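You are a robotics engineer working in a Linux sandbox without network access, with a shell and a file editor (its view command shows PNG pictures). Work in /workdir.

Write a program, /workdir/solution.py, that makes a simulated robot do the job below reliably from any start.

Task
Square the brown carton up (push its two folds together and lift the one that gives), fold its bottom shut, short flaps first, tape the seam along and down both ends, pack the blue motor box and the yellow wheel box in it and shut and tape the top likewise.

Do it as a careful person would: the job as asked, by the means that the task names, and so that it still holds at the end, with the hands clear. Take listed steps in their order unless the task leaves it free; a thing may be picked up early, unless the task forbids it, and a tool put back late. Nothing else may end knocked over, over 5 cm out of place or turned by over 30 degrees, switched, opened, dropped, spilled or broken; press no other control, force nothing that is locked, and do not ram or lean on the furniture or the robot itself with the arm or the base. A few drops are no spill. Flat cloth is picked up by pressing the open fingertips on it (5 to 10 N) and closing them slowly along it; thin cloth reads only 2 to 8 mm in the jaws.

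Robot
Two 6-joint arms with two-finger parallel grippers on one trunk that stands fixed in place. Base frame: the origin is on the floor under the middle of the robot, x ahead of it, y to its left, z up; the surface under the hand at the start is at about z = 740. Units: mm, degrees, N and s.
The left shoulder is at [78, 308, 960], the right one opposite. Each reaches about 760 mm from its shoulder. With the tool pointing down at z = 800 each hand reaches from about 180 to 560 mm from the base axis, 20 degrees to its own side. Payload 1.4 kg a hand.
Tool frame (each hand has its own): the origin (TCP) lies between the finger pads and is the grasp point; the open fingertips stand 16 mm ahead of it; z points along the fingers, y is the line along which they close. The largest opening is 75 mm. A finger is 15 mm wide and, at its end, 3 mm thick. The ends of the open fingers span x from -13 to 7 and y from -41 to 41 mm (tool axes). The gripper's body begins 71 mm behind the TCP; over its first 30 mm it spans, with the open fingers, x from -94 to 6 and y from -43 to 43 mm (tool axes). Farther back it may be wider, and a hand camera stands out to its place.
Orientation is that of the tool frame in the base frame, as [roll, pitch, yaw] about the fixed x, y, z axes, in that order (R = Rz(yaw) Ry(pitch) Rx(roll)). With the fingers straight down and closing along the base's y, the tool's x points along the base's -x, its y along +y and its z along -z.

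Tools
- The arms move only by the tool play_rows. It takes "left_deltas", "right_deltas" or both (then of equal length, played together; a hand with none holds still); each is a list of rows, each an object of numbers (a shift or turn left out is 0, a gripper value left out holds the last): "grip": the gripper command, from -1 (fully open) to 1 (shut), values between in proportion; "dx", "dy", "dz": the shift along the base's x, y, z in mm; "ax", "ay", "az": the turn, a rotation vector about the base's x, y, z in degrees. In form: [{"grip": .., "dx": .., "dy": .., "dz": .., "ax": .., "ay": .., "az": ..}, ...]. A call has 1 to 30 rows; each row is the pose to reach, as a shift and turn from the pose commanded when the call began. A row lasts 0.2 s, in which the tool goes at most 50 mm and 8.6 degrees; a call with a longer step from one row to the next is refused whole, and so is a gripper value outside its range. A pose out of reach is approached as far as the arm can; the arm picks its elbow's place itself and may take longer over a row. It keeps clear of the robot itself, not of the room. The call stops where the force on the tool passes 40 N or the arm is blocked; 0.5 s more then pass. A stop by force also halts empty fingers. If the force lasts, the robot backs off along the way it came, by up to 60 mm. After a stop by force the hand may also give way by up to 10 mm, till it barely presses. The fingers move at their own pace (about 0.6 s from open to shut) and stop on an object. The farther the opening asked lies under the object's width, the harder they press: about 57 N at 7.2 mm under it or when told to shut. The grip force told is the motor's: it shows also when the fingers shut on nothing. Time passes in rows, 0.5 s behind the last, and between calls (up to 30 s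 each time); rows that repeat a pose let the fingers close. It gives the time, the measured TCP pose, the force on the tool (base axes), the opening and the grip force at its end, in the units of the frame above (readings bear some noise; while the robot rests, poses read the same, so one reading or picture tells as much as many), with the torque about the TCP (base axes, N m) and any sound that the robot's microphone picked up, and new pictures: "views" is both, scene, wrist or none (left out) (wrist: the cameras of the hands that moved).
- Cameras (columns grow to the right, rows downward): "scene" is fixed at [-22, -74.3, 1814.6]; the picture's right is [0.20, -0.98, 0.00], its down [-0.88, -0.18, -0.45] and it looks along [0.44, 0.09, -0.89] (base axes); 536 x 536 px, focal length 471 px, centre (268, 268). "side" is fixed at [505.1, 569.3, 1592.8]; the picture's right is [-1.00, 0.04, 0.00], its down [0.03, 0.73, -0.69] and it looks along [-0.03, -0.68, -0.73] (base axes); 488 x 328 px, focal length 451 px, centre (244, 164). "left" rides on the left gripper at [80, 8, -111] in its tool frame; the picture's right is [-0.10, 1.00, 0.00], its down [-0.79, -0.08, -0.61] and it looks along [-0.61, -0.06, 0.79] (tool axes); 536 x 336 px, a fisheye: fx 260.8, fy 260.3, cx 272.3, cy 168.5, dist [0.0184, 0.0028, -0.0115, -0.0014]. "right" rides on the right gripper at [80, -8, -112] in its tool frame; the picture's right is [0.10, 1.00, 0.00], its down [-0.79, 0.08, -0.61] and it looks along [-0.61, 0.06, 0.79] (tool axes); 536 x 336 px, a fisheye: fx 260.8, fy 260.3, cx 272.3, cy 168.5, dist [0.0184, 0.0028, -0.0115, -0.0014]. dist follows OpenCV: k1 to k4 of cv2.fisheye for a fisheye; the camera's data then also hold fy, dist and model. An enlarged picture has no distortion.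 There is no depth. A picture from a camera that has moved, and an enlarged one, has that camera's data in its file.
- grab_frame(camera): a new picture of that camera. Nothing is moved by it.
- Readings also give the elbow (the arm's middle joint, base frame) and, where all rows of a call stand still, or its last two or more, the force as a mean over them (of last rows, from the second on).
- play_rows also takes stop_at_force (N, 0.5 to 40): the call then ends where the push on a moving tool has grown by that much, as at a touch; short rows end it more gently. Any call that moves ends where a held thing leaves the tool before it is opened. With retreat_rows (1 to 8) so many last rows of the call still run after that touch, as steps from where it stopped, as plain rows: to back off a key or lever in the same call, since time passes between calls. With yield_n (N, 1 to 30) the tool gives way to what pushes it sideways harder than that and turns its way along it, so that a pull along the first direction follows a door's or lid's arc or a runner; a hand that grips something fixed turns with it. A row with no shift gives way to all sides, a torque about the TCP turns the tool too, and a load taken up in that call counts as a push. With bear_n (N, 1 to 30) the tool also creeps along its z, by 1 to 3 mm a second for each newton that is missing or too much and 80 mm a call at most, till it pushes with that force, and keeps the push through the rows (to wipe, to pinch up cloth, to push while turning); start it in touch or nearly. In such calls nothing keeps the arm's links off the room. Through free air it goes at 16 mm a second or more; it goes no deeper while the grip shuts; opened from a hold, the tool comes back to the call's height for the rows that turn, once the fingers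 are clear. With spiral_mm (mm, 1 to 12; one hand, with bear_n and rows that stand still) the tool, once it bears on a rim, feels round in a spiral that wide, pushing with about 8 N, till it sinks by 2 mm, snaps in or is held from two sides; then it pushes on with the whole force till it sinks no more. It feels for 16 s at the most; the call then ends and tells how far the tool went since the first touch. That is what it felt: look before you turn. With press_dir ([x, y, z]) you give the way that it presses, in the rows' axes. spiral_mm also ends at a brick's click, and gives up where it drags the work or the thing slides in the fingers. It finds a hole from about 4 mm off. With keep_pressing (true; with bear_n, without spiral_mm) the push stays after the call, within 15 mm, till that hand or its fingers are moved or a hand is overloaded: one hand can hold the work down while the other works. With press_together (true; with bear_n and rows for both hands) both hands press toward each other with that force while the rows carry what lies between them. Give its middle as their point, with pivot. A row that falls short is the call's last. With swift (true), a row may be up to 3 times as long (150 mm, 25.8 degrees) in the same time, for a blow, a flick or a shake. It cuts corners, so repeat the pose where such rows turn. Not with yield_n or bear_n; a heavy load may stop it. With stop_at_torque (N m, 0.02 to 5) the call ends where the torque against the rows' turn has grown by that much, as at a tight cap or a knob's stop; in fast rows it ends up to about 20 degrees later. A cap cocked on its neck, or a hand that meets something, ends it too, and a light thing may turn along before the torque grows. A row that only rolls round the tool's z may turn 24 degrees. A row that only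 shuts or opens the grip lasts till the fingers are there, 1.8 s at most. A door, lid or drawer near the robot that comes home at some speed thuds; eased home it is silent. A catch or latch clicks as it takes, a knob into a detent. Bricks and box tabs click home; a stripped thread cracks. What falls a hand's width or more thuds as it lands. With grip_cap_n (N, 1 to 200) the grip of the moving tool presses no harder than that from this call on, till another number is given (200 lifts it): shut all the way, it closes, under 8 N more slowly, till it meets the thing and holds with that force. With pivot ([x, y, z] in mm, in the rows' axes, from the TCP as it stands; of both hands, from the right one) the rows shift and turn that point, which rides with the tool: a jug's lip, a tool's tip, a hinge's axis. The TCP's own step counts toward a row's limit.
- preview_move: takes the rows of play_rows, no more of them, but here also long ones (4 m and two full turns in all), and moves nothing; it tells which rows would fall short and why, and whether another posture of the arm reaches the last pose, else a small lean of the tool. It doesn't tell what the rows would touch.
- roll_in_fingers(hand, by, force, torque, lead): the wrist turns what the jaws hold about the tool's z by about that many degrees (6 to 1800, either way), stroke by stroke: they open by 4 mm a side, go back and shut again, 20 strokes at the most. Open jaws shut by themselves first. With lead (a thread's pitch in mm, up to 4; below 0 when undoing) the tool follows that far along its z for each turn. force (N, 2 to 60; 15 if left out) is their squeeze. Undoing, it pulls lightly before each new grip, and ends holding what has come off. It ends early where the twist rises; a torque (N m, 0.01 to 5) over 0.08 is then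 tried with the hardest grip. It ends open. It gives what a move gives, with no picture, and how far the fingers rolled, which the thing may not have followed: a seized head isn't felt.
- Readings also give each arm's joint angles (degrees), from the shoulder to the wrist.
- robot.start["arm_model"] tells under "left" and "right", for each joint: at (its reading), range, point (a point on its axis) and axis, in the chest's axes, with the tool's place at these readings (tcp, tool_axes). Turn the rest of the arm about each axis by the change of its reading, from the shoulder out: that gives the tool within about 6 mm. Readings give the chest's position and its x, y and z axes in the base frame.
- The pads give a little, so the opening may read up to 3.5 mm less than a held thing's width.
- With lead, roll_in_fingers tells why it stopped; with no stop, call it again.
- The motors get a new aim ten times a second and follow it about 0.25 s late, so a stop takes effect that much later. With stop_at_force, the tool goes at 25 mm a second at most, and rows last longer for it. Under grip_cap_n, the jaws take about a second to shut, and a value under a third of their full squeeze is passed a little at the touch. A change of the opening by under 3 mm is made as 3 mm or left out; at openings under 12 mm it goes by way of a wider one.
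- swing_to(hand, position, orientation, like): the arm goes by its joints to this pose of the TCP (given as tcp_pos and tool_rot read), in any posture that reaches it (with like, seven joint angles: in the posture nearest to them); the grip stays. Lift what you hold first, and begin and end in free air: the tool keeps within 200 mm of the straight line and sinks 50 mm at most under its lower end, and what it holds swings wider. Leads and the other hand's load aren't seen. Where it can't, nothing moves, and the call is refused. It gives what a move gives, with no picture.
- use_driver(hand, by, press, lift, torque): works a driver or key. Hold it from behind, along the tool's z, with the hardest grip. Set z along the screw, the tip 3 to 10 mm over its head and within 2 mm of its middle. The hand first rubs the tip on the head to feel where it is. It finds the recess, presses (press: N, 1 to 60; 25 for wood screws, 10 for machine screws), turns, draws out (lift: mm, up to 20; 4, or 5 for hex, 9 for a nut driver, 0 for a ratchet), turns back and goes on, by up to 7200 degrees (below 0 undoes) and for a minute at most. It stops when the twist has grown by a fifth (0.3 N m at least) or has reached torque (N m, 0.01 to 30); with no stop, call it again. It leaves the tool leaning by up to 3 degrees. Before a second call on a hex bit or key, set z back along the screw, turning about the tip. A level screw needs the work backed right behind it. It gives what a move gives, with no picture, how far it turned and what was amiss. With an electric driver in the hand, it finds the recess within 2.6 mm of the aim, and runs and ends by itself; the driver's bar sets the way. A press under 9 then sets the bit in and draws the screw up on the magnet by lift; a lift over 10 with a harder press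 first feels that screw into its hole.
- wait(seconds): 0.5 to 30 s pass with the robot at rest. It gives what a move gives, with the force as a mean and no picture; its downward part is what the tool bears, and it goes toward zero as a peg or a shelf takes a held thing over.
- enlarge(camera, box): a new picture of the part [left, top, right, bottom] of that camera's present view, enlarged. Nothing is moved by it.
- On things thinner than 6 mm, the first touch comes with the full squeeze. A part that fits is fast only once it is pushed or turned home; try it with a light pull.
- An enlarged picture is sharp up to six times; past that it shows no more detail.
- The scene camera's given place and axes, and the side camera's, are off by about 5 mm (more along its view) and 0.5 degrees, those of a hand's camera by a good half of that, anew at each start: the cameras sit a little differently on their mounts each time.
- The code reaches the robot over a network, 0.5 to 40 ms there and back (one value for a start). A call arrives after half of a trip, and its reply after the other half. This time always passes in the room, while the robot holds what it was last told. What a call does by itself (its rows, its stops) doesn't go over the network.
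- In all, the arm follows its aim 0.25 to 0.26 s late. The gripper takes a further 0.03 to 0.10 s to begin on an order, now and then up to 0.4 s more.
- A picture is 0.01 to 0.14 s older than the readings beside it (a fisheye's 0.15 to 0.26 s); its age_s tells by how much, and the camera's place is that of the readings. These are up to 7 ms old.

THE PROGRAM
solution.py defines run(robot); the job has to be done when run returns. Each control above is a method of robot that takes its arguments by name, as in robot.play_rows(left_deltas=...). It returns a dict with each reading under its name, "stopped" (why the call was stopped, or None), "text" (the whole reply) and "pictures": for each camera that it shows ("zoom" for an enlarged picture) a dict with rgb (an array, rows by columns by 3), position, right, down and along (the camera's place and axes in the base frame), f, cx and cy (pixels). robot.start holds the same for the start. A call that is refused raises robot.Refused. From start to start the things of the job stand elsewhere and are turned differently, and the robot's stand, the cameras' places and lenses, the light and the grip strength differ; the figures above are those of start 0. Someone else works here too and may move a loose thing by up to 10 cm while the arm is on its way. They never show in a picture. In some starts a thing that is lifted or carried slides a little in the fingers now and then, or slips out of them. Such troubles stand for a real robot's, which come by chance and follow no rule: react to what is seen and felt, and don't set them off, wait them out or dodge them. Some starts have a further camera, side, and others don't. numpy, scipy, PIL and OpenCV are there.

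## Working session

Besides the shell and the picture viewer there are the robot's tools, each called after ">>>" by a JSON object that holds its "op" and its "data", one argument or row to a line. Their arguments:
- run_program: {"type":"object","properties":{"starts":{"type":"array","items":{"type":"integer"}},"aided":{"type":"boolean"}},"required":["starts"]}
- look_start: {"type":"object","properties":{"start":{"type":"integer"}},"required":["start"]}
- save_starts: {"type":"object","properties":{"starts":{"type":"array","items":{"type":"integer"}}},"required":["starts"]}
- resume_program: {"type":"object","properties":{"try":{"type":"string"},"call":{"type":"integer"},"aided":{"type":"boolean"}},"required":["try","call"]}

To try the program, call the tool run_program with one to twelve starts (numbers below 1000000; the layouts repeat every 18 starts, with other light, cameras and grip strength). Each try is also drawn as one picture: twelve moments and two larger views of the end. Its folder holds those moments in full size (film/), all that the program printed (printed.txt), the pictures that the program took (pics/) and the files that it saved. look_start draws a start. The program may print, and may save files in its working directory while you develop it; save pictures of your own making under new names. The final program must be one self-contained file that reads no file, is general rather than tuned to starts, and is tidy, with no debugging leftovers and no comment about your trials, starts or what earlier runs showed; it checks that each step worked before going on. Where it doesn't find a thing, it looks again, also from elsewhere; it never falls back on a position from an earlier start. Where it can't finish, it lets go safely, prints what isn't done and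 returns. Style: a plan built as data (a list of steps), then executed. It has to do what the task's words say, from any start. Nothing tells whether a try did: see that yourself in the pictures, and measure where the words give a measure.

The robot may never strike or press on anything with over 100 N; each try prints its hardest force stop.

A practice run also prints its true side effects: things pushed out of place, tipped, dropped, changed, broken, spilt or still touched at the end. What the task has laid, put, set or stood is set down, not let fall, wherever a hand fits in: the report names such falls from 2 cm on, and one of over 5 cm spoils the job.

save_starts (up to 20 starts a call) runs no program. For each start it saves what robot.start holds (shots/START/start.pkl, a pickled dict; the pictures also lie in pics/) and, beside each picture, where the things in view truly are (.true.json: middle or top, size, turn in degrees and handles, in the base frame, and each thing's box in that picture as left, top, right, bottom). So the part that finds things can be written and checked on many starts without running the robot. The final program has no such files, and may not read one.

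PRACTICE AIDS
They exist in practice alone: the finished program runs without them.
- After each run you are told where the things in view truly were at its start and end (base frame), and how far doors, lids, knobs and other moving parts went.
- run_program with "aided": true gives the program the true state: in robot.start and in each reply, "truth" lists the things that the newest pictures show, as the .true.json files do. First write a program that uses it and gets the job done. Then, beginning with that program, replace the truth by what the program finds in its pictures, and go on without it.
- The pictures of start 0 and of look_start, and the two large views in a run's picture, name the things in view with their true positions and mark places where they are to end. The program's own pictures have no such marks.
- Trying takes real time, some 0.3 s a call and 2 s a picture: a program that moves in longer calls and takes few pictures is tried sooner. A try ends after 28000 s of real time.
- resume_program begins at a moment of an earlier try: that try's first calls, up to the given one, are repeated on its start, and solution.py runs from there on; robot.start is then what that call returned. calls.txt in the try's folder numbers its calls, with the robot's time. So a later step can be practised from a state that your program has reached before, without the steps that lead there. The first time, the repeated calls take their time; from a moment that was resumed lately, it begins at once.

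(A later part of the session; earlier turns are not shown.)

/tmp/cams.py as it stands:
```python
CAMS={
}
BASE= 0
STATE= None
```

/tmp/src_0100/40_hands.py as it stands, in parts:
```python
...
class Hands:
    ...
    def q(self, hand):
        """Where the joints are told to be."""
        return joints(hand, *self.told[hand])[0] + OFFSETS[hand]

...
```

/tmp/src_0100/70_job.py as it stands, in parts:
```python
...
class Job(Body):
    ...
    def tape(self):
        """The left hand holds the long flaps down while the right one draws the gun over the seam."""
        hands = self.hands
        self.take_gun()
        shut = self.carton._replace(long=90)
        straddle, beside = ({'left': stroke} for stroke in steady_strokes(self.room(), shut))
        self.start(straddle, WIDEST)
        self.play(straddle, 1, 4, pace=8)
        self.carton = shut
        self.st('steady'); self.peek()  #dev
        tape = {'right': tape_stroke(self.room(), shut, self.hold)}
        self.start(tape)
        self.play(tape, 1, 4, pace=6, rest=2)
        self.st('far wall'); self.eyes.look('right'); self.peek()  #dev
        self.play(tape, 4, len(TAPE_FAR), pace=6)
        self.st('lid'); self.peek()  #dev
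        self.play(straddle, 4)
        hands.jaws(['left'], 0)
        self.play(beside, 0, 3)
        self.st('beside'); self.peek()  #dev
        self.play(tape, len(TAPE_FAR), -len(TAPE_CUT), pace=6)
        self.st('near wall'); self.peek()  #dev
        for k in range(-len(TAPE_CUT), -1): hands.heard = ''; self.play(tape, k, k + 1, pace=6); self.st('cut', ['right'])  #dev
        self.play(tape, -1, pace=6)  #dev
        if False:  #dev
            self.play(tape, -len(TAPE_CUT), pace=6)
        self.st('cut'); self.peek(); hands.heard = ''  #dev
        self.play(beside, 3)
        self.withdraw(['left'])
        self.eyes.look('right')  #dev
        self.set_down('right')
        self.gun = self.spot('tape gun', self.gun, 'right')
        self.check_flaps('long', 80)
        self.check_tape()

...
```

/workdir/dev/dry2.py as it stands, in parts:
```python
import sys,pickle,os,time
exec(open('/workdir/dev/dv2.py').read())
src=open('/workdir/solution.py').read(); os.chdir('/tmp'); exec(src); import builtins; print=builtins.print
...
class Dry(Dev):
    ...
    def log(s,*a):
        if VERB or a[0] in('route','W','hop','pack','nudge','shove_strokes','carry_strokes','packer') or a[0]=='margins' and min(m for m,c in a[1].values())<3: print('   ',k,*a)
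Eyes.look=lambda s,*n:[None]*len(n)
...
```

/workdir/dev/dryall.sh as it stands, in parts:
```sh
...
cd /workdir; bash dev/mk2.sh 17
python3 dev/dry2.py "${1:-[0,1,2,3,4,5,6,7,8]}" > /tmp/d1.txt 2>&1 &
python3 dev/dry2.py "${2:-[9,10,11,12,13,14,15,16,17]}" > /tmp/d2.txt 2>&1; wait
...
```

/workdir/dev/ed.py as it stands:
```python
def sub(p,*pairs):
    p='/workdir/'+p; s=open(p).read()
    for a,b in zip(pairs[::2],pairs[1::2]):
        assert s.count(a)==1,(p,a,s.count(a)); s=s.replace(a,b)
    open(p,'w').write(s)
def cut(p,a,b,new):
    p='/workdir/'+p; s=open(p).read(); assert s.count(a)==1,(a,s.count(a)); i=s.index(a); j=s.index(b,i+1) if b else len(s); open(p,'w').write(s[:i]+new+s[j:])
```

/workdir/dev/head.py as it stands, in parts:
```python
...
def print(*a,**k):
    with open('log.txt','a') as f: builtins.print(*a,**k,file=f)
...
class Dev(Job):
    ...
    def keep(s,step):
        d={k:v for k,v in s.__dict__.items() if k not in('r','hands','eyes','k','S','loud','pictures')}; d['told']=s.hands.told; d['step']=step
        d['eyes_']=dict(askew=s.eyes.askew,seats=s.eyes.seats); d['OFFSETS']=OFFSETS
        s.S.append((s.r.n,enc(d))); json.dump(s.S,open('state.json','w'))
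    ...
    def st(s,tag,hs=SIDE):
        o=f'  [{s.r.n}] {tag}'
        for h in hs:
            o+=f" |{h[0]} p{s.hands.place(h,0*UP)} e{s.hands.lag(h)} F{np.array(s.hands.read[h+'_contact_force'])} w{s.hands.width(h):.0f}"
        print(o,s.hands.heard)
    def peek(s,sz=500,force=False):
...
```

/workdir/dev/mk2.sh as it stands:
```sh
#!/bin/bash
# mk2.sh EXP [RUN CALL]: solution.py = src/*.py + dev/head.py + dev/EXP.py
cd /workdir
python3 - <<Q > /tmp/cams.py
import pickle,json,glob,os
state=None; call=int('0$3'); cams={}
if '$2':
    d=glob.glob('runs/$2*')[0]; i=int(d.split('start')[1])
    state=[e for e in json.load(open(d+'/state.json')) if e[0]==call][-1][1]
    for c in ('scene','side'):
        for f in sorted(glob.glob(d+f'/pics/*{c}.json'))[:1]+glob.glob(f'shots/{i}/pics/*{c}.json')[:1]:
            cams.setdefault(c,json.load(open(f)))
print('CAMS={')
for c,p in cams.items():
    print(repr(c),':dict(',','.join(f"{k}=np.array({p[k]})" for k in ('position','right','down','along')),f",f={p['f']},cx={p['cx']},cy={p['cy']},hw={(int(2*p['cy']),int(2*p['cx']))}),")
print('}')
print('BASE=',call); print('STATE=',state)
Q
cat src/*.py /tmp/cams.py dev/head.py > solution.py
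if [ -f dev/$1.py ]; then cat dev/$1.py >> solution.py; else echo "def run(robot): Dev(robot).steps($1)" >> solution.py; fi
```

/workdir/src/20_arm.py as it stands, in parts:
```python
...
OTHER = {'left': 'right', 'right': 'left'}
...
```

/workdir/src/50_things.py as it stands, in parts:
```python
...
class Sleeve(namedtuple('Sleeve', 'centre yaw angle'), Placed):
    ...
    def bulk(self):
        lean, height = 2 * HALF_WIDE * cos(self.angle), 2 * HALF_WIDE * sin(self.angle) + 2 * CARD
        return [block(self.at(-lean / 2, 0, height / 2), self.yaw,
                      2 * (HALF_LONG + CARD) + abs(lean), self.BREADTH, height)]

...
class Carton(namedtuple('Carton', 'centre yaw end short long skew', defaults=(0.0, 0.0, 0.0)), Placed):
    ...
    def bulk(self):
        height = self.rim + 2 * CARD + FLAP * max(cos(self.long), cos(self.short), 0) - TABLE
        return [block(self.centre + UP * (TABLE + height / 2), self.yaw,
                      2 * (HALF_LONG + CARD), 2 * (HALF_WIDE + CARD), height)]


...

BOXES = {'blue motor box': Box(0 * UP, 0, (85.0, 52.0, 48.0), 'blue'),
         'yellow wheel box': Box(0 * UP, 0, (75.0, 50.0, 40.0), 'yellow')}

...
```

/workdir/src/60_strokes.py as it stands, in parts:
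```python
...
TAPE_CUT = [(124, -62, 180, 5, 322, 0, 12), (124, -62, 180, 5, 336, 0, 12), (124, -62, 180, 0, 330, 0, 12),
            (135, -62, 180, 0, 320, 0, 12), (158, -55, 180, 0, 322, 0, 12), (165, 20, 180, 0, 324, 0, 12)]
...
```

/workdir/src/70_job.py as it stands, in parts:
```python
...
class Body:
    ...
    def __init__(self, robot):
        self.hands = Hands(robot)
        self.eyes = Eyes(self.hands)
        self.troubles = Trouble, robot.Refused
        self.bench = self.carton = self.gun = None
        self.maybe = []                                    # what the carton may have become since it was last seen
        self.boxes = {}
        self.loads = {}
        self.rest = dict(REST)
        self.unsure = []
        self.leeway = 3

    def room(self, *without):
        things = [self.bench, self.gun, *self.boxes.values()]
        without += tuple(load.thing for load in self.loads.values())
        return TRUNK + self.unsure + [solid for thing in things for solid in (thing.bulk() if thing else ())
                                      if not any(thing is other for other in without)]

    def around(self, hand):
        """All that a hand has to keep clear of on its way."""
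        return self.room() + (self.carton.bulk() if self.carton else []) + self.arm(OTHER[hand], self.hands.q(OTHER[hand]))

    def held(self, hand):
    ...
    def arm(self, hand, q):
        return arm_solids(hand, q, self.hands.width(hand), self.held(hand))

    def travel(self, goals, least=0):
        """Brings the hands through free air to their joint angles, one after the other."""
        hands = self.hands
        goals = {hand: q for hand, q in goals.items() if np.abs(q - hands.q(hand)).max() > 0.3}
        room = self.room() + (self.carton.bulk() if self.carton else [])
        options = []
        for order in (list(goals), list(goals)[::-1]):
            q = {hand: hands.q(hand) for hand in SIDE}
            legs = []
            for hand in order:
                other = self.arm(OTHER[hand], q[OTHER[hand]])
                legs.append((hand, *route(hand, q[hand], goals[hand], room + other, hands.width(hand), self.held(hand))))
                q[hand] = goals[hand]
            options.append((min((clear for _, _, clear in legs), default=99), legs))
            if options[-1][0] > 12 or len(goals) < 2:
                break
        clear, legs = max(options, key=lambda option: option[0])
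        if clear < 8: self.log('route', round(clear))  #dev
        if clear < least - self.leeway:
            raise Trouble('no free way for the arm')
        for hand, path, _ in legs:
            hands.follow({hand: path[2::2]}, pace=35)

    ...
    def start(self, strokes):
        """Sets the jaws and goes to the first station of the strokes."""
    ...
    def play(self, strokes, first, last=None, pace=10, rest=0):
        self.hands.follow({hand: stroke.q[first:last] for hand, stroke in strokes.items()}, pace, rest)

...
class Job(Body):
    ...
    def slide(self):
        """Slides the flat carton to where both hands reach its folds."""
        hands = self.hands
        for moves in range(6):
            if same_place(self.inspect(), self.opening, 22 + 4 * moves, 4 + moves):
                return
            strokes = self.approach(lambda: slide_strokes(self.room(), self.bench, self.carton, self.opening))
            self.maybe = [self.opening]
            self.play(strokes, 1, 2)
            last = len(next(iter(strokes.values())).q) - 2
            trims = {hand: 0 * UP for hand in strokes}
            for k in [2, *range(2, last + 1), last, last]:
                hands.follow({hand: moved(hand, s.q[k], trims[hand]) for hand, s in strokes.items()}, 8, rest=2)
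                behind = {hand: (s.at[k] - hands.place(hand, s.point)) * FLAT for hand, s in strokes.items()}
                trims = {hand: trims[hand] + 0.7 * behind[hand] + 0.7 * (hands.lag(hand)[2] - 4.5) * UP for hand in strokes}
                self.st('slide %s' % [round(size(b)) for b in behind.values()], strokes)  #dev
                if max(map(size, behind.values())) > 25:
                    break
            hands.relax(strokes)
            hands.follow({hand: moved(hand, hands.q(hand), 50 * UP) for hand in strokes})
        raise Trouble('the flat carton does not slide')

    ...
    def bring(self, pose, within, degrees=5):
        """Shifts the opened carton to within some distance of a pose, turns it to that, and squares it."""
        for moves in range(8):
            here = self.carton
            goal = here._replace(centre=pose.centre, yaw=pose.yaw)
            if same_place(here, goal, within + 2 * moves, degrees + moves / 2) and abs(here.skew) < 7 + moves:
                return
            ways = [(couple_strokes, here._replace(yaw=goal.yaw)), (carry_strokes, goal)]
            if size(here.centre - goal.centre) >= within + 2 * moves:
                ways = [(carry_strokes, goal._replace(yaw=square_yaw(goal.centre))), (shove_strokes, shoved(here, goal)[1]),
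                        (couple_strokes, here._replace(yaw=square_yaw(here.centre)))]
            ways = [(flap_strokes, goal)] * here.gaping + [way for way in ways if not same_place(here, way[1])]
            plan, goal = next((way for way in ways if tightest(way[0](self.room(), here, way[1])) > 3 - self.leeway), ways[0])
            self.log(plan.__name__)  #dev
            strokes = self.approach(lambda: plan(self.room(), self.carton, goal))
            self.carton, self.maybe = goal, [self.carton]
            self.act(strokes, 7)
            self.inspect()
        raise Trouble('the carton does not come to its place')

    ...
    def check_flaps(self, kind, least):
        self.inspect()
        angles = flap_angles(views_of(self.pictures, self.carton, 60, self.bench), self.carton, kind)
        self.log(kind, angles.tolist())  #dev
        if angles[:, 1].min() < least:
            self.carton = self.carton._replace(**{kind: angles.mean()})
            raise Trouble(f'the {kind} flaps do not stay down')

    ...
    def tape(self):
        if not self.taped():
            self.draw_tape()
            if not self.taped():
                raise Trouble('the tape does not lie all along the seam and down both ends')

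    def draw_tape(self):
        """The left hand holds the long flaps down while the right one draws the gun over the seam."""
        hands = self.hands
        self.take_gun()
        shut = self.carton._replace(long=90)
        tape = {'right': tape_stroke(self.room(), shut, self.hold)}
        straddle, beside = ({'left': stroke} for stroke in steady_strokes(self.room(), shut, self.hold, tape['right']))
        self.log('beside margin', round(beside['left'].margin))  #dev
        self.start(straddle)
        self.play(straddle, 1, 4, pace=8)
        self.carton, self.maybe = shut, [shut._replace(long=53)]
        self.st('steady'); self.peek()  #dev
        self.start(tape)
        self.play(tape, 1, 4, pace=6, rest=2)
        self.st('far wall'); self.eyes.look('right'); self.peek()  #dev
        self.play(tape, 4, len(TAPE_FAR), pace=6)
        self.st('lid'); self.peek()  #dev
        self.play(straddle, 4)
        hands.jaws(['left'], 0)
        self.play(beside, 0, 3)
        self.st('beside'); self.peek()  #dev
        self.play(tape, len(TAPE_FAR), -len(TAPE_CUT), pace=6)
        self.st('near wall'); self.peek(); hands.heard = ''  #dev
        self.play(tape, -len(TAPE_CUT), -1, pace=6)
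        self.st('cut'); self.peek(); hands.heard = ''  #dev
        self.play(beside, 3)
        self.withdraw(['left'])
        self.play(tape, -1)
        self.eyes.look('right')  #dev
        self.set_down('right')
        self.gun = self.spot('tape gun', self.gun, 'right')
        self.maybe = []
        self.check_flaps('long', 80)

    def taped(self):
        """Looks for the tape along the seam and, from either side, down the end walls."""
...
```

```bash
cd /workdir && cat > /tmp/e2.py <<'EOF'
import sys; sys.path.insert(0,'/workdir/dev')
from ed import *
J='src/70_job.py'
sub(J,"            self.maybe = [self.opening]\n","            self.carton, self.maybe = self.opening, [self.carton]\n",
"degrees + moves / 2) and abs(here.skew) < 7 + moves:","degrees + moves / 2) and here.gaping * abs(here.skew) < 7 + moves:",
"""        return self.room() + (self.carton.bulk() if self.carton else []) + self.arm(OTHER[hand], self.hands.q(OTHER[hand]))
""","""        return self.room() + self.carton_bulk() + self.arm(OTHER[hand], self.hands.q(OTHER[hand]))

    def carton_bulk(self):
        return [solid for carton in (self.carton, *self.maybe) if carton for solid in carton.bulk()]
""",
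"        room = self.room() + (self.carton.bulk() if self.carton else [])\n","        room = self.room() + self.carton_bulk()\n",
"""        self.carton, self.maybe = shut, [shut._replace(long=53)]
        self.st('steady'); self.peek()  #dev
        self.start(tape)
""","""        self.carton = shut
        self.st('steady'); self.peek()  #dev
        self.start(tape)
""",
"""        self.st('near wall'); self.peek(); hands.heard = ''  #dev
        self.play(tape, -len(TAPE_CUT), -1, pace=6)
        self.st('cut'); self.peek(); hands.heard = ''  #dev
""","""        self.st('near wall'); self.peek()  #dev
        for _ in range(3):
            self.play(tape, -len(TAPE_CUT), -3, pace=6)
            if 'snap' in hands.heard:
                break
        self.play(tape, -3, -1, pace=6)
        self.st('cut %d' % _); self.peek(); hands.heard = ''  #dev
""",
"""        self.play(tape, 1, 4, pace=6, rest=2)
""","""        hands.heard = ''
        self.play(tape, 1, 4, pace=6, rest=2)
""",
"""        self.maybe = []
        self.check_flaps('long', 80)
""","""        self.check_flaps('long', 80)
""",
"""        if not self.taped():
            self.draw_tape()
""","""        if not self.taped():
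            self.carton = self.carton._replace(long=53)
            self.draw_tape()
""")
sub('dev/dry2.py',"'shove_strokes','carry_strokes'","'shove_strokes','carry_strokes','flap_strokes','couple_strokes','beside margin'")
sub('dev/head.py',"        o=f'  [{s.r.n}] {tag}'\n","        o=f'  [{s.r.n}] {tag}'\n",
"        print(o,s.hands.heard)","        print(o,{w:s.hands.heard.count(w) for w in('thud','rip','snap','crack','click') if w in s.hands.heard} or '')")
EOF
python3 /tmp/e2.py && time bash dev/dryall.sh '[0,2,3,4,7]' '[9,10,11,14,17]'
```

```text
Still running in the background as job /tmp/bash_jobs.1000/9c35818cf2a1 (pid 12519).
```

```bash
sleep 60; cat /tmp/d1.txt /tmp/d2.txt | sed 's/ motor box//; s/ wheel box//; s/  */ /g' | tr '\n' ';' | sed 's/=== /\n/g' | cut -c1-900
```

```text
start 0; 2 packer [275, 46]; 2 W [468. -64.] 138 -38 O [453. -34.] 77 right [460. -72.]; 3 hop yellow ('right', 0, -54, 0, 0, 0) [ 425. -550.] 126; 3 hop blue ('left', 180, -59, 0, 0, 0) [ 478. -134.] 362; 3 hop blue ('right', 180, -9, 0, 0, 0) [ 250. -700.] -65; 7 margins {'l': (1, 38), 'r': (2, 26)}; 8 couple_strokes; 9 beside margin 12; 10 couple_strokes; 11 pack blue ('right', 180, -8, 0, 0, 0); 12 pack yellow ('right', 0, -8, 0, 0, 0); 13 margins {'l': (13, 3), 'r': (2, 27)}; 14 couple_strokes; 15 beside margin 25;dry 106 s, robot 854 s;
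start 2; 2 packer [237, 39]; 2 W [480. -52.] 140 -38 O [420. -7.] 79 right [456. -68.]; 3 hop yellow ('right', 180, -18, 0, 0, 0) [ 300. -650.] -56; 3 hop blue ('right', 180, -54, 0, 0, 0) [ 50. -700.] -71; 7 margins {'l': (1, 38), 'r': (2, 26)}; 8 couple_strokes; 9 beside margin 11; 10 couple_strokes; 11 pack blue ('right', 180, -8, 0, 0, 0); 12 pack yellow ('right', 180, -8, 14, 0, 0); 12 margins {'r': (1, 87)}; 13 flap_strokes; 13 margins {'l': (12, 4), 'r': (2, 27)}; 14 couple_strokes; 15 beside margin 24;dry 119 s, robot 881 s;
start 3; 2 packer [21, 54]; 2 W [ 396. -148.] 131 -80 O [351. 92.] 101 left [364. -44.]; 7 margins {'l': (0, 46), 'r': (2, 27)}; 8 couple_strokes; 9 beside margin 24; 10 couple_strokes; 11 pack blue ('left', 0, 0, -14, 0, 0); 11 margins {'l': (-1, 66)}; 12 pack yellow ('left', 180, 0, 0, 0, 0); 13 flap_strokes; 13 margins {'l': (12, 4), 'r': (2, 27)}; 14 couple_strokes; 15 beside margin 24;dry 91 s, robot 895 s;
start 4; 2 packer [18, 40]; 2 W [ 336. -208.] 119 -80 O [336. 32.] 91 left [336. -64.]; 3 hop yellow ('left', 180, 0, 0, 0, 0) [300. 300.] 0; 6 margins {'l': (12, 28), 'r': (-1, 65)}; 7 margins {'l': (0, 57), 'r': (2, 28)}; 8 couple_strokes; 9 beside margin 14; 10 couple_strokes; 11 pack blue ('left', 180, 0, -14, 0, 0); 11 margins {'l': (-1, 63)}; 12 pack yellow ('left', 180, 0, 0, 0, 0); 13 flap_strokes; 13 margins {'l': (11, 5), 'r': (2, 32)}; 14 couple_strokes; 15 beside margin 16;dry 96 s, robot 908 s;
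start 7; 2 packer [25, 75]; 2 W [468. -52.] 139 -38 O [453. 83.] 96 left [404. -4.]; 3 hop blue ('left', 0, -18, 0, 0, 0) [450. 475.] 204; 7 margins {'l': (1, 38), 'r': (2, 26)}; 8 couple_strokes; 9 beside margin 12; 10 couple_strokes; 11 pack blue ('left', 0, -8, -14, 0, 0); 11 margins {'l': (1, 141)}; 12 pack yellow ('left', 0, 0, 0, 0, 0); 13 flap_strokes; 13 margins {'l': (12, 3), 'r': (2, 27)}; 14 couple_strokes; 15 beside margin 24;dry 116 s, robot 825 s;
start 9; 2 packer [23, 65]; 2 W [456. -64.] 137 -38 O [411. 101.] 102 left [400. -8.]; 7 margins {'l': (1, 38), 'r': (2, 27)}; 8 couple_strokes; 9 beside margin 12; 10 couple_strokes; 11 pack blue ('left', 0, -8, -14, 0, 0); 11 margins {'l': (1, 141)}; 12 pack yellow ('left', 180, 0, 0, 0, 0); 13 flap_strokes; 13 margins {'l': (12, 3), 'r': (2, 27)}; 14 couple_strokes; 15 beside margin 24;dry 105 s, robot 817 s;
start 10; 2 packer [211, 34]; 2 W [480. -40.] 141 -38 O [480. 110.] 98 right [448. -56.]; 3 hop yellow ('right', 0, 0, 0, 0, 0) [ 50. -725.] 89; 3 hop blue ('left', 180, -59, 0, 0, 0) [425. 50.] 44; 3 hop blue ('right', 180, -18, 0, 0, 0) [ 225. -625.] -63; 7 margins {'l': (1, 38), 'r': (2, 27)}; 8 couple_strokes; 9 beside margin 12; 10 couple_strokes; 11 pack blue ('right', 180, -8, 0, 0, 0); 12 pack yellow ('right', 0, -8, 0, 0, 0); 13 flap_strokes; 13 margins {'l': (12, 3), 'r': (2, 28)}; 14 couple_strokes; 15 beside margin 24;dry 138 s, robot 900 s;
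start 11; 2 packer [204, 32]; 2 W [468. -28.] 145 -38 O [483. 137.] 96 right [444. -52.]; 3 hop yellow ('right', 180, -27, 0, 0, 0) [ 225. -600.] -61; 3 hop blue ('right', 0, -27, 0, 0, 0) [ 150. -725.] 102; 7 margins {'l': (1, 36), 'r': (2, 27)}; 8 couple_strokes; 9 beside margin 24; 10 couple_strokes; 11 pack blue ('right', 0, -8, 14, 0, 0); 11 margins {'r': (1, 141)}; 12 pack yellow ('right', 180, -8, 0, 0, 0); 13 flap_strokes; 13 margins {'l': (13, 3), 'r': (2, 28)}; 14 couple_strokes; 15 beside margin 24; 15 margins {'r': (-2, 23)};dry 116 s, robot 884 s;
start 14; 2 packer [212, 32]; 2 W [456. -64.] 137 -38 O [426. 71.] 95 right [456. -64.]; 3 hop blue ('right', 180, -9, 0, 0, 0) [ 0. -725.] -98; 3 hop yellow ('left', 0, -27, 0, 0, 0) [375. 25.] 226; 3 hop yellow ('right', 0, -18, 0, 0, 0) [ 200. -650.] 112; 7 margins {'l': (1, 37), 'r': (2, 27)}; 8 couple_strokes; 9 beside margin 12; 10 couple_strokes; 11 pack blue ('right', 180, -8, 0, 0, 0); 12 pack yellow ('right', 0, -8, 0, 0, 0); 13 margins {'l': (12, 3), 'r': (2, 27)}; 14 couple_strokes; 15 beside margin 24;dry 127 s, robot 915 s;
start 17; 2 packer [30, 50]; 2 W [432. -64.] 140 -80 O [357. 71.] 95 left [384. -24.]; 3 hop yellow ('left', 180, -27, 0, 14, 0) [475. 425.] 17; 7 margins {'l': (2, 31), 'r': (2, 28)}; 8 couple_strokes; 9 beside margin 20; 10 couple_strokes; 11 pack blue ('left', 0, 0, -14, 0, 0); 11 margins {'l': (-2, 78)}; 12 pack yellow ('left', 180, 0, 0, 0, 0); 13 flap_strokes; 13 margins {'l': (13, 3), 'r': (2, 27)}; 14 couple_strokes; 15 beside margin 17;dry 99 s, robot 858 s;
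```

```bash
cd /workdir && python3 - <<'EOF'
import sys; sys.path.insert(0,'/workdir/dev')
from ed import *
sub('dev/head.py',"'loud','pictures')}","'loud','pictures','troubles')}")
EOF
grep -n "stand it\|fold the short\|carton \[" runs/068_start26/log.txt | cut -c1-170 | tail -8; bash dev/mk2.sh "8,loud=(7,)" 068_start26 226; cat > dev/final.sh <<'EOF'
#!/bin/bash
cd /workdir; cat src/*.py | grep -v '#dev$' > solution.py; python3 -m py_compile solution.py && wc -l solution.py
EOF
```

```text
131:  [476] carton [463. -45.] 100 ['bottom', 0, 0, -18] seen 0.98 share 0.85 ERR [-1.  1.] 2.1 w 75/75 B 29/9/-15/0 T 1/-1/-4/- t90
133:  [494] carton [464. -47.] 100 ['bottom', 0, 0, -18] seen 0.98 share 0.86 ERR [-1.  1.] 2.0 w 75/75 B 29/9/-15/0 T 1/-1/-4/- t90
135:  [512] carton [464. -45.] 99 ['bottom', 0, 0, -18] seen 0.98 share 0.86 ERR [-2.  4.] 1.6 w 75/75 B 29/9/-15/0 T 1/-1/-4/- t90
137:  [530] carton [464. -46.] 98 ['bottom', 0, 0, -18] seen 0.98 share 0.86 ERR [-2.  2.] 1.2 w 75/75 B 29/9/-15/0 T 1/-1/-4/- t90
139:  [548] carton [464. -46.] 99 ['bottom', 0, 0, -18] seen 0.98 share 0.86 ERR [-3.  3.] 1.6 w 75/75 B 29/9/-15/0 T 1/-1/-4/- t90
141:  [566] carton [465. -46.] 99 ['bottom', 0, 0, -18] seen 0.98 share 0.86 ERR [-2.  2.] 1.5 w 75/75 B 29/9/-15/0 T 1/-1/-4/- t90
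142:Could not fold the short bottom flaps: the carton does not come to its place.
158:  [573] carton [465. -47.] 99 ['bottom', 0, 0, -18] seen 0.98 share 0.85 ERR [-1.  2.] 1.8 w 75/75 B 29/9/-15/0 T 1/-1/-4/- t90
```

>>> {"op": "resume_program", "data": {
  "try": "068_start26",
  "call": 226,
  "aided": true
}}

```text
start 26: the program ran to its end; ended at 549 s after 54 calls; force stops 0; side effects: none; picture: runs/069_start26/film.png
truly, at the start (base frame, mm): brown carton middle [400.0, -209.0, 742.0], turned -135.0 degrees; blue motor box middle [642.0, -71.0, 764.0], turned -25.0 degrees; brown carton inside top [368.0, -177.0, 828.0], turned -135.0 degrees; yellow wheel box middle [535.0, -119.0, 760.0], turned -45.0 degrees; brown carton back wall middle [279.0, -329.0, 752.0], turned to 178.0 degrees (shut 90.0, open 0.0); brown carton back bottom flap middle [213.0, -262.0, 752.0], turned to 0.0 degrees (shut 90.0, open 0.0); brown carton back top flap middle [346.0, -395.0, 752.0], turned to 0.0 degrees (shut 90.0, open 0.0); brown carton left wall middle [424.0, -184.0, 749.0], turned to 2.0 degrees (shut 90.0, open 0.0); brown carton front bottom flap middle [333.0, -142.0, 742.0], turned to 0.0 degrees (shut 90.0, open 0.0); brown carton front top flap middle [466.0, -275.0, 742.0], turned to 0.0 degrees (shut 90.0, open 0.0); brown carton left bottom flap middle [361.0, -120.0, 749.0], turned to 0.0 degrees (shut 90.0, open 0.0); brown carton left top flap middle [488.0, -247.0, 749.0], turned to 0.0 degrees (shut 90.0, open 0.0); leaflet middle [551.0, -480.0, 873.0], turned -135.0 degrees; red tape gun middle [112.0, -530.0, 769.0], turned -35.0 degrees
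truly, at the end (base frame, mm): brown carton middle [371.0, -55.0, 876.0], turned -96.0 degrees; blue motor box middle [169.0, -751.0, 764.0], turned -57.0 degrees; brown carton inside top [457.0, -65.0, 921.0], turned -96.0 degrees; yellow wheel box middle [46.0, -724.0, 760.0], turned -93.0 degrees; brown carton right wall middle [445.0, -184.0, 876.0], turned to 91.2 degrees (shut 90.0, open 0.0); brown carton right bottom flap middle [448.0, -141.0, 923.0], turned to 90.8 degrees (shut 90.0, open 0.0); brown carton left wall middle [471.0, 58.0, 876.0], turned to 91.2 degrees (shut 90.0, open 0.0); brown carton front bottom flap middle [371.0, -55.0, 970.0], turned to 0.1 degrees (shut 90.0, open 0.0); brown carton left bottom flap middle [467.0, 15.0, 923.0], turned to 90.3 degrees (shut 90.0, open 0.0); red tape gun middle [112.0, -530.0, 769.0], turned -35.0 degrees; brown carton right top flap middle [444.0, -184.0, 787.0], turned to -0.0 degrees (shut 90.0, open 0.0); leaflet middle [551.0, -480.0, 873.0], turned -135.0 degrees; brown carton left top flap middle [471.0, 58.0, 787.0], turned to 0.0 degrees (shut 90.0, open 0.0); brown carton back bottom flap middle [544.0, -70.0, 970.0], turned to 0.0 degrees (shut 90.0, open 0.0); brown carton front top flap middle [372.0, -55.0, 783.0], turned to 1.0 degrees (shut 90.0, open 0.0); brown carton back wall middle [544.0, -70.0, 876.0], turned to 88.8 degrees (shut 90.0, open 0.0)
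truly, parts that move: brown carton back wall turns from 90 (shut) to 0 (open) degrees: 178 at the start, 45 to 178 on the way, 88.8 at the end; brown carton back bottom flap turns from 90 (shut) to 0 (open) degrees: 0 at the start, 0 to 0 on the way, 0 at the end; brown carton back top flap turns from 90 (shut) to 0 (open) degrees: 0 at the start, 0 to 1.3 on the way, 1.2 at the end; brown carton left wall turns from 90 (shut) to 0 (open) degrees: 2 at the start, 2 to 135 on the way, 91.2 at the end; brown carton front bottom flap turns from 90 (shut) to 0 (open) degrees: 0 at the start, 0 to 0.1 on the way, 0.1 at the end; brown carton front top flap turns from 90 (shut) to 0 (open) degrees: 0 at the start, 0 to 1.3 on the way, 1 at the end; brown carton left bottom flap turns from 90 (shut) to 0 (open) degrees: 0 at the start, 0 to 148.8 on the way, 90.3 at the end; brown carton left top flap turns from 90 (shut) to 0 (open) degrees: 0 at the start, 0 to 0 on the way, 0 at the end
[280] end t=548
```

```bash
cd /workdir && cut -c1-200 runs/069_start26/log.txt; bash dev/mk2.sh 17
```

```text
[226] 7 fold the short bottom flaps t=447
   flap_strokes
   margins {'l': (23, 3), 'r': (20, 3)}
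  [244] carton [445. -50.] 87 ['bottom', 0, 0, -24] seen 0.98 share 0.88 ERR [4. 3.] -0.9 w 66/66 B 0/0/0/0 T 0/0/1/- t90
   margins {'l': (23, 3), 'r': (20, 3)}
  [257] carton [453. -54.] 85 ['bottom', 0, 0, 0] seen 0.98 share 0.88 ERR [ 4. -1.] 0.7 w 91/91 B 0/0/0/0 T 0/0/1/- t90
   margins {'l': (1, 35), 'r': (2, 27)}
  [271] short |l p[444.  27. 898.] e[  1. -15.   4.] F[-8.  1. -3.] w39 |r p[ 428. -129.  897.] e[ 4. 14.  1.] F[-3.  2.  0.] w38 
     x1 [458. -64.] 84 w 91/91 B 148/148/0/0 T 0/0/1/1 t90
  [280] carton [454. -56.] 86 ['bottom', 80, 0, 0] seen 0.98 share 0.92 ERR [ 4. -1.] 0.6 w 91/91 B 90/90/0/0 T 0/0/1/- t90
   short [[20, 95], [45, 95]]
[280] end t=548
```

>>> {"op": "run_program", "data": {
  "starts": [36,38,39,40,41,43,45,46,47,48,50,53],
  "aided": true
}}

```text
start 36: the program ran to its end; ended at 1214 s after 567 calls; force stops 0; side effects: none; picture: runs/070_start36/film.png
truly, at the start (base frame, mm): blue motor box middle [668.0, -21.0, 764.0], turned -43.0 degrees; brown carton inside top [480.0, -139.0, 828.0], turned -136.0 degrees; yellow wheel box middle [592.0, 81.0, 760.0], turned -133.0 degrees; brown carton back bottom flap middle [324.0, -223.0, 752.0], turned to 0.0 degrees (shut 90.0, open 0.0); brown carton right bottom flap middle [302.0, -250.0, 745.0], turned to -0.0 degrees (shut 90.0, open 0.0); brown carton back wall middle [390.0, -290.0, 752.0], turned to 178.0 degrees (shut 90.0, open 0.0); brown carton back top flap middle [455.0, -357.0, 752.0], turned to 0.0 degrees (shut 90.0, open 0.0); brown carton front bottom flap middle [446.0, -104.0, 742.0], turned to 0.0 degrees (shut 90.0, open 0.0); brown carton left bottom flap middle [473.0, -82.0, 749.0], turned to 0.0 degrees (shut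 90.0, open 0.0); brown carton left wall middle [536.0, -147.0, 749.0], turned to 2.0 degrees (shut 90.0, open 0.0); brown carton front top flap middle [577.0, -238.0, 742.0], turned to 0.0 degrees (shut 90.0, open 0.0); brown carton left top flap middle [599.0, -211.0, 749.0], turned to 0.0 degrees (shut 90.0, open 0.0); red tape gun middle [183.0, -499.0, 769.0], turned -27.0 degrees; leaflet middle [669.0, -372.0, 873.0], turned -132.0 degrees
truly, at the end (base frame, mm): brown carton middle [542.0, -40.0, 792.0], turned -45.0 degrees; blue motor box middle [514.0, -56.0, 770.0], turned 131.0 degrees; brown carton inside top [480.0, -102.0, 748.0], turned -45.0 degrees; yellow wheel box middle [465.0, -103.0, 766.0], turned -46.0 degrees; red tape gun middle [179.0, -504.0, 769.0], turned -26.0 degrees; brown carton back wall middle [419.0, -163.0, 792.0], turned to 90.1 degrees (shut 90.0, open 0.0); brown carton back top flap middle [450.0, -133.0, 843.0], turned to 90.2 degrees (shut 90.0, open 0.0); brown carton right top flap middle [536.0, -157.0, 839.0], turned to 90.2 degrees (shut 90.0, open 0.0); brown carton left wall middle [394.0, -16.0, 792.0], turned to 89.9 degrees (shut 90.0, open 0.0); brown carton left top flap middle [425.0, -46.0, 839.0], turned to 90.0 degrees (shut 90.0, open 0.0); brown carton back bottom flap middle [450.0, -133.0, 742.0], turned to 90.0 degrees (shut 90.0, open 0.0); brown carton right wall middle [567.0, -188.0, 792.0], turned to 89.9 degrees (shut 90.0, open 0.0); brown carton front top flap middle [511.0, -71.0, 843.0], turned to 90.2 degrees (shut 90.0, open 0.0); leaflet middle [669.0, -372.0, 873.0], turned -132.0 degrees
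truly, parts that move: brown carton back bottom flap turns from 90 (shut) to 0 (open) degrees: 0 at the start, -1.2 to 90.3 on the way, 90 at the end; brown carton right bottom flap turns from 90 (shut) to 0 (open) degrees: -0 at the start, -0.1 to 148.5 on the way, 89.8 at the end; brown carton back wall turns from 90 (shut) to 0 (open) degrees: 178 at the start, 45 to 178 on the way, 90.1 at the end; brown carton back top flap turns from 90 (shut) to 0 (open) degrees: 0 at the start, 0 to 90.4 on the way, 90.2 at the end; brown carton front bottom flap turns from 90 (shut) to 0 (open) degrees: 0 at the start, -1.8 to 90.3 on the way, 90 at the end; brown carton left bottom flap turns from 90 (shut) to 0 (open) degrees: 0 at the start, 0 to 140.2 on the way, 89.7 at the end; brown carton left wall turns from 90 (shut) to 0 (open) degrees: 2 at the start, 2 to 135.1 on the way, 89.9 at the end; brown carton front top flap turns from 90 (shut) to 0 (open) degrees: 0 at the start, 0 to 90.3 on the way, 90.2 at the end
[567] end t=1214

start 38: the program ran to its end; ended at 1171 s after 545 calls; force stops 0; side effects: none; picture: runs/070_start38/film.png
truly, at the start (base frame, mm): brown carton middle [340.0, -203.0, 742.0], turned -133.0 degrees; blue motor box middle [653.0, -31.0, 764.0], turned 40.0 degrees; brown carton inside top [307.0, -173.0, 828.0], turned -133.0 degrees; yellow wheel box middle [446.0, -22.0, 760.0], turned 86.0 degrees; brown carton back wall middle [225.0, -328.0, 752.0], turned to 178.0 degrees (shut 90.0, open 0.0); brown carton left wall middle [364.0, -177.0, 749.0], turned to 2.0 degrees (shut 90.0, open 0.0); brown carton back top flap middle [294.0, -392.0, 752.0], turned to 0.0 degrees (shut 90.0, open 0.0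); brown carton front top flap middle [409.0, -266.0, 742.0], turned to 0.0 degrees (shut 90.0, open 0.0); brown carton back bottom flap middle [156.0, -265.0, 752.0], turned to 0.0 degrees (shut 90.0, open 0.0); brown carton left top flap middle [430.0, -238.0, 749.0], turned to 0.0 degrees (shut 90.0, open 0.0); brown carton front bottom flap middle [271.0, -140.0, 742.0], turned to 0.0 degrees (shut 90.0, open 0.0); brown carton left bottom flap middle [297.0, -116.0, 749.0], turned to 0.0 degrees (shut 90.0, open 0.0); leaflet middle [543.0, -440.0, 873.0], turned -136.0 degrees; red tape gun middle [110.0, -522.0, 769.0], turned -55.0 degrees
truly, at the end (base frame, mm): brown carton middle [514.0, 0.0, 792.0], turned -41.0 degrees; blue motor box middle [485.0, -20.0, 770.0], turned 137.0 degrees; brown carton inside top [457.0, -65.0, 748.0], turned -41.0 degrees; yellow wheel box middle [439.0, -67.0, 766.0], turned 138.0 degrees; red tape gun middle [107.0, -522.0, 769.0], turned -54.0 degrees; brown carton left wall middle [364.0, 15.0, 792.0], turned to 90.7 degrees (shut 90.0, open 0.0); leaflet middle [543.0, -440.0, 873.0], turned -136.0 degrees; brown carton left top flap middle [397.0, -13.0, 839.0], turned to 90.0 degrees (shut 90.0, open 0.0); brown carton back top flap middle [427.0, -97.0, 843.0], turned to 90.2 degrees (shut 90.0, open 0.0); brown carton back wall middle [398.0, -129.0, 792.0], turned to 89.3 degrees (shut 90.0, open 0.0); brown carton front top flap middle [486.0, -33.0, 843.0], turned to 90.3 degrees (shut 90.0, open 0.0); brown carton left bottom flap middle [397.0, -13.0, 745.0], turned to 89.7 degrees (shut 90.0, open 0.0); brown carton right top flap middle [516.0, -116.0, 838.0], turned to 91.6 degrees (shut 90.0, open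 0.0)
truly, parts that move: brown carton back wall turns from 90 (shut) to 0 (open) degrees: 178 at the start, 45 to 178 on the way, 89.3 at the end; brown carton left wall turns from 90 (shut) to 0 (open) degrees: 2 at the start, 2 to 135.1 on the way, 90.7 at the end; brown carton back top flap turns from 90 (shut) to 0 (open) degrees: 0 at the start, -0.6 to 90.4 on the way, 90.2 at the end; brown carton front top flap turns from 90 (shut) to 0 (open) degrees: 0 at the start, 0 to 90.3 on the way, 90.3 at the end; brown carton back bottom flap turns from 90 (shut) to 0 (open) degrees: 0 at the start, -1.5 to 90.5 on the way, 90 at the end; brown carton left top flap turns from 90 (shut) to 0 (open) degrees: 0 at the start, 0 to 111.5 on the way, 90 at the end; brown carton front bottom flap turns from 90 (shut) to 0 (open) degrees: 0 at the start, -1.5 to 90.4 on the way, 90 at the end; brown carton left bottom flap turns from 90 (shut) to 0 (open) degrees: 0 at the start, 0 to 154.9 on the way, 89.7 at the end
[545] end t=1171

start 39: the program ran to its end; ended at 1417 s after 641 calls; force stops 0; side effects: none; picture: runs/070_start39/film.png
truly, at the start (base frame, mm): brown carton middle [383.0, 92.0, 742.0], turned -109.0 degrees; blue motor box middle [518.0, 289.0, 764.0], turned 74.0 degrees; brown carton inside top [341.0, 107.0, 828.0], turned -109.0 degrees; yellow wheel box middle [270.0, 397.0, 760.0], turned 15.0 degrees; brown carton back bottom flap middle [239.0, -38.0, 752.0], turned to 0.0 degrees (shut 90.0, open 0.0); brown carton front bottom flap middle [294.0, 123.0, 742.0], turned to 0.0 degrees (shut 90.0, open 0.0); brown carton back wall middle [328.0, -68.0, 752.0], turned to 178.0 degrees (shut 90.0, open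 0.0); brown carton left bottom flap middle [309.0, 155.0, 749.0], turned to 0.0 degrees (shut 90.0, open 0.0); brown carton left wall middle [395.0, 126.0, 749.0], turned to 2.0 degrees (shut 90.0, open 0.0); brown carton back top flap middle [417.0, -99.0, 752.0], turned to 0.0 degrees (shut 90.0, open 0.0); brown carton front top flap middle [472.0, 62.0, 742.0], turned to 0.0 degrees (shut 90.0, open 0.0); brown carton left top flap middle [480.0, 96.0, 749.0], turned to 0.0 degrees (shut 90.0, open 0.0); leaflet middle [664.0, 1.0, 873.0], turned -88.0 degrees
truly, at the end (base frame, mm): brown carton middle [318.0, -203.0, 876.0], turned -49.0 degrees; blue motor box middle [518.0, 289.0, 764.0], turned 74.0 degrees; brown carton inside top [384.0, -146.0, 921.0], turned -49.0 degrees; yellow wheel box middle [270.0, 397.0, 760.0], turned 15.0 degrees; brown carton front bottom flap middle [351.0, -174.0, 927.0], turned to 90.3 degrees (shut 90.0, open 0.0); brown carton right bottom flap middle [439.0, -206.0, 920.0], turned to 94.7 degrees (shut 90.0, open 0.0); brown carton back bottom flap middle [421.0, -122.0, 927.0], turned to 90.4 degrees (shut 90.0, open 0.0); brown carton right wall middle [466.0, -240.0, 876.0], turned to 87.8 degrees (shut 90.0, open 0.0); brown carton left bottom flap middle [333.0, -90.0, 923.0], turned to 90.9 degrees (shut 90.0, open 0.0); brown carton left wall middle [306.0, -56.0, 876.0], turned to 87.8 degrees (shut 90.0, open 0.0); brown carton back wall middle [453.0, -93.0, 876.0], turned to 92.2 degrees (shut 90.0, open 0.0); brown carton front top flap middle [319.0, -202.0, 783.0], turned to 1.9 degrees (shut 90.0, open 0.0); brown carton left top flap middle [306.0, -57.0, 787.0], turned to 0.8 degrees (shut 90.0,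 open 0.0); brown carton right top flap middle [465.0, -239.0, 787.0], turned to 1.0 degrees (shut 90.0, open 0.0)
truly, parts that move: brown carton back bottom flap turns from 90 (shut) to 0 (open) degrees: 0 at the start, -1.5 to 90.4 on the way, 90.4 at the end; brown carton front bottom flap turns from 90 (shut) to 0 (open) degrees: 0 at the start, -1.4 to 90.3 on the way, 90.3 at the end; brown carton back wall turns from 90 (shut) to 0 (open) degrees: 178 at the start, 45 to 178 on the way, 92.2 at the end; brown carton left bottom flap turns from 90 (shut) to 0 (open) degrees: 0 at the start, 0 to 148.1 on the way, 90.9 at the end; brown carton left wall turns from 90 (shut) to 0 (open) degrees: 2 at the start, 2 to 135 on the way, 87.8 at the end; brown carton back top flap turns from 90 (shut) to 0 (open) degrees: 0 at the start, -2.4 to 1.8 on the way, -0.8 at the end; brown carton front top flap turns from 90 (shut) to 0 (open) degrees: 0 at the start, 0 to 3.8 on the way, 1.9 at the end; brown carton left top flap turns from 90 (shut) to 0 (open) degrees: 0 at the start, 0 to 5.4 on the way, 0.8 at the end
GAVE UP in 9

start 40: the program ran to its end; ended at 655 s after 323 calls; force stops 0; side effects: none; picture: runs/070_start40/film.png
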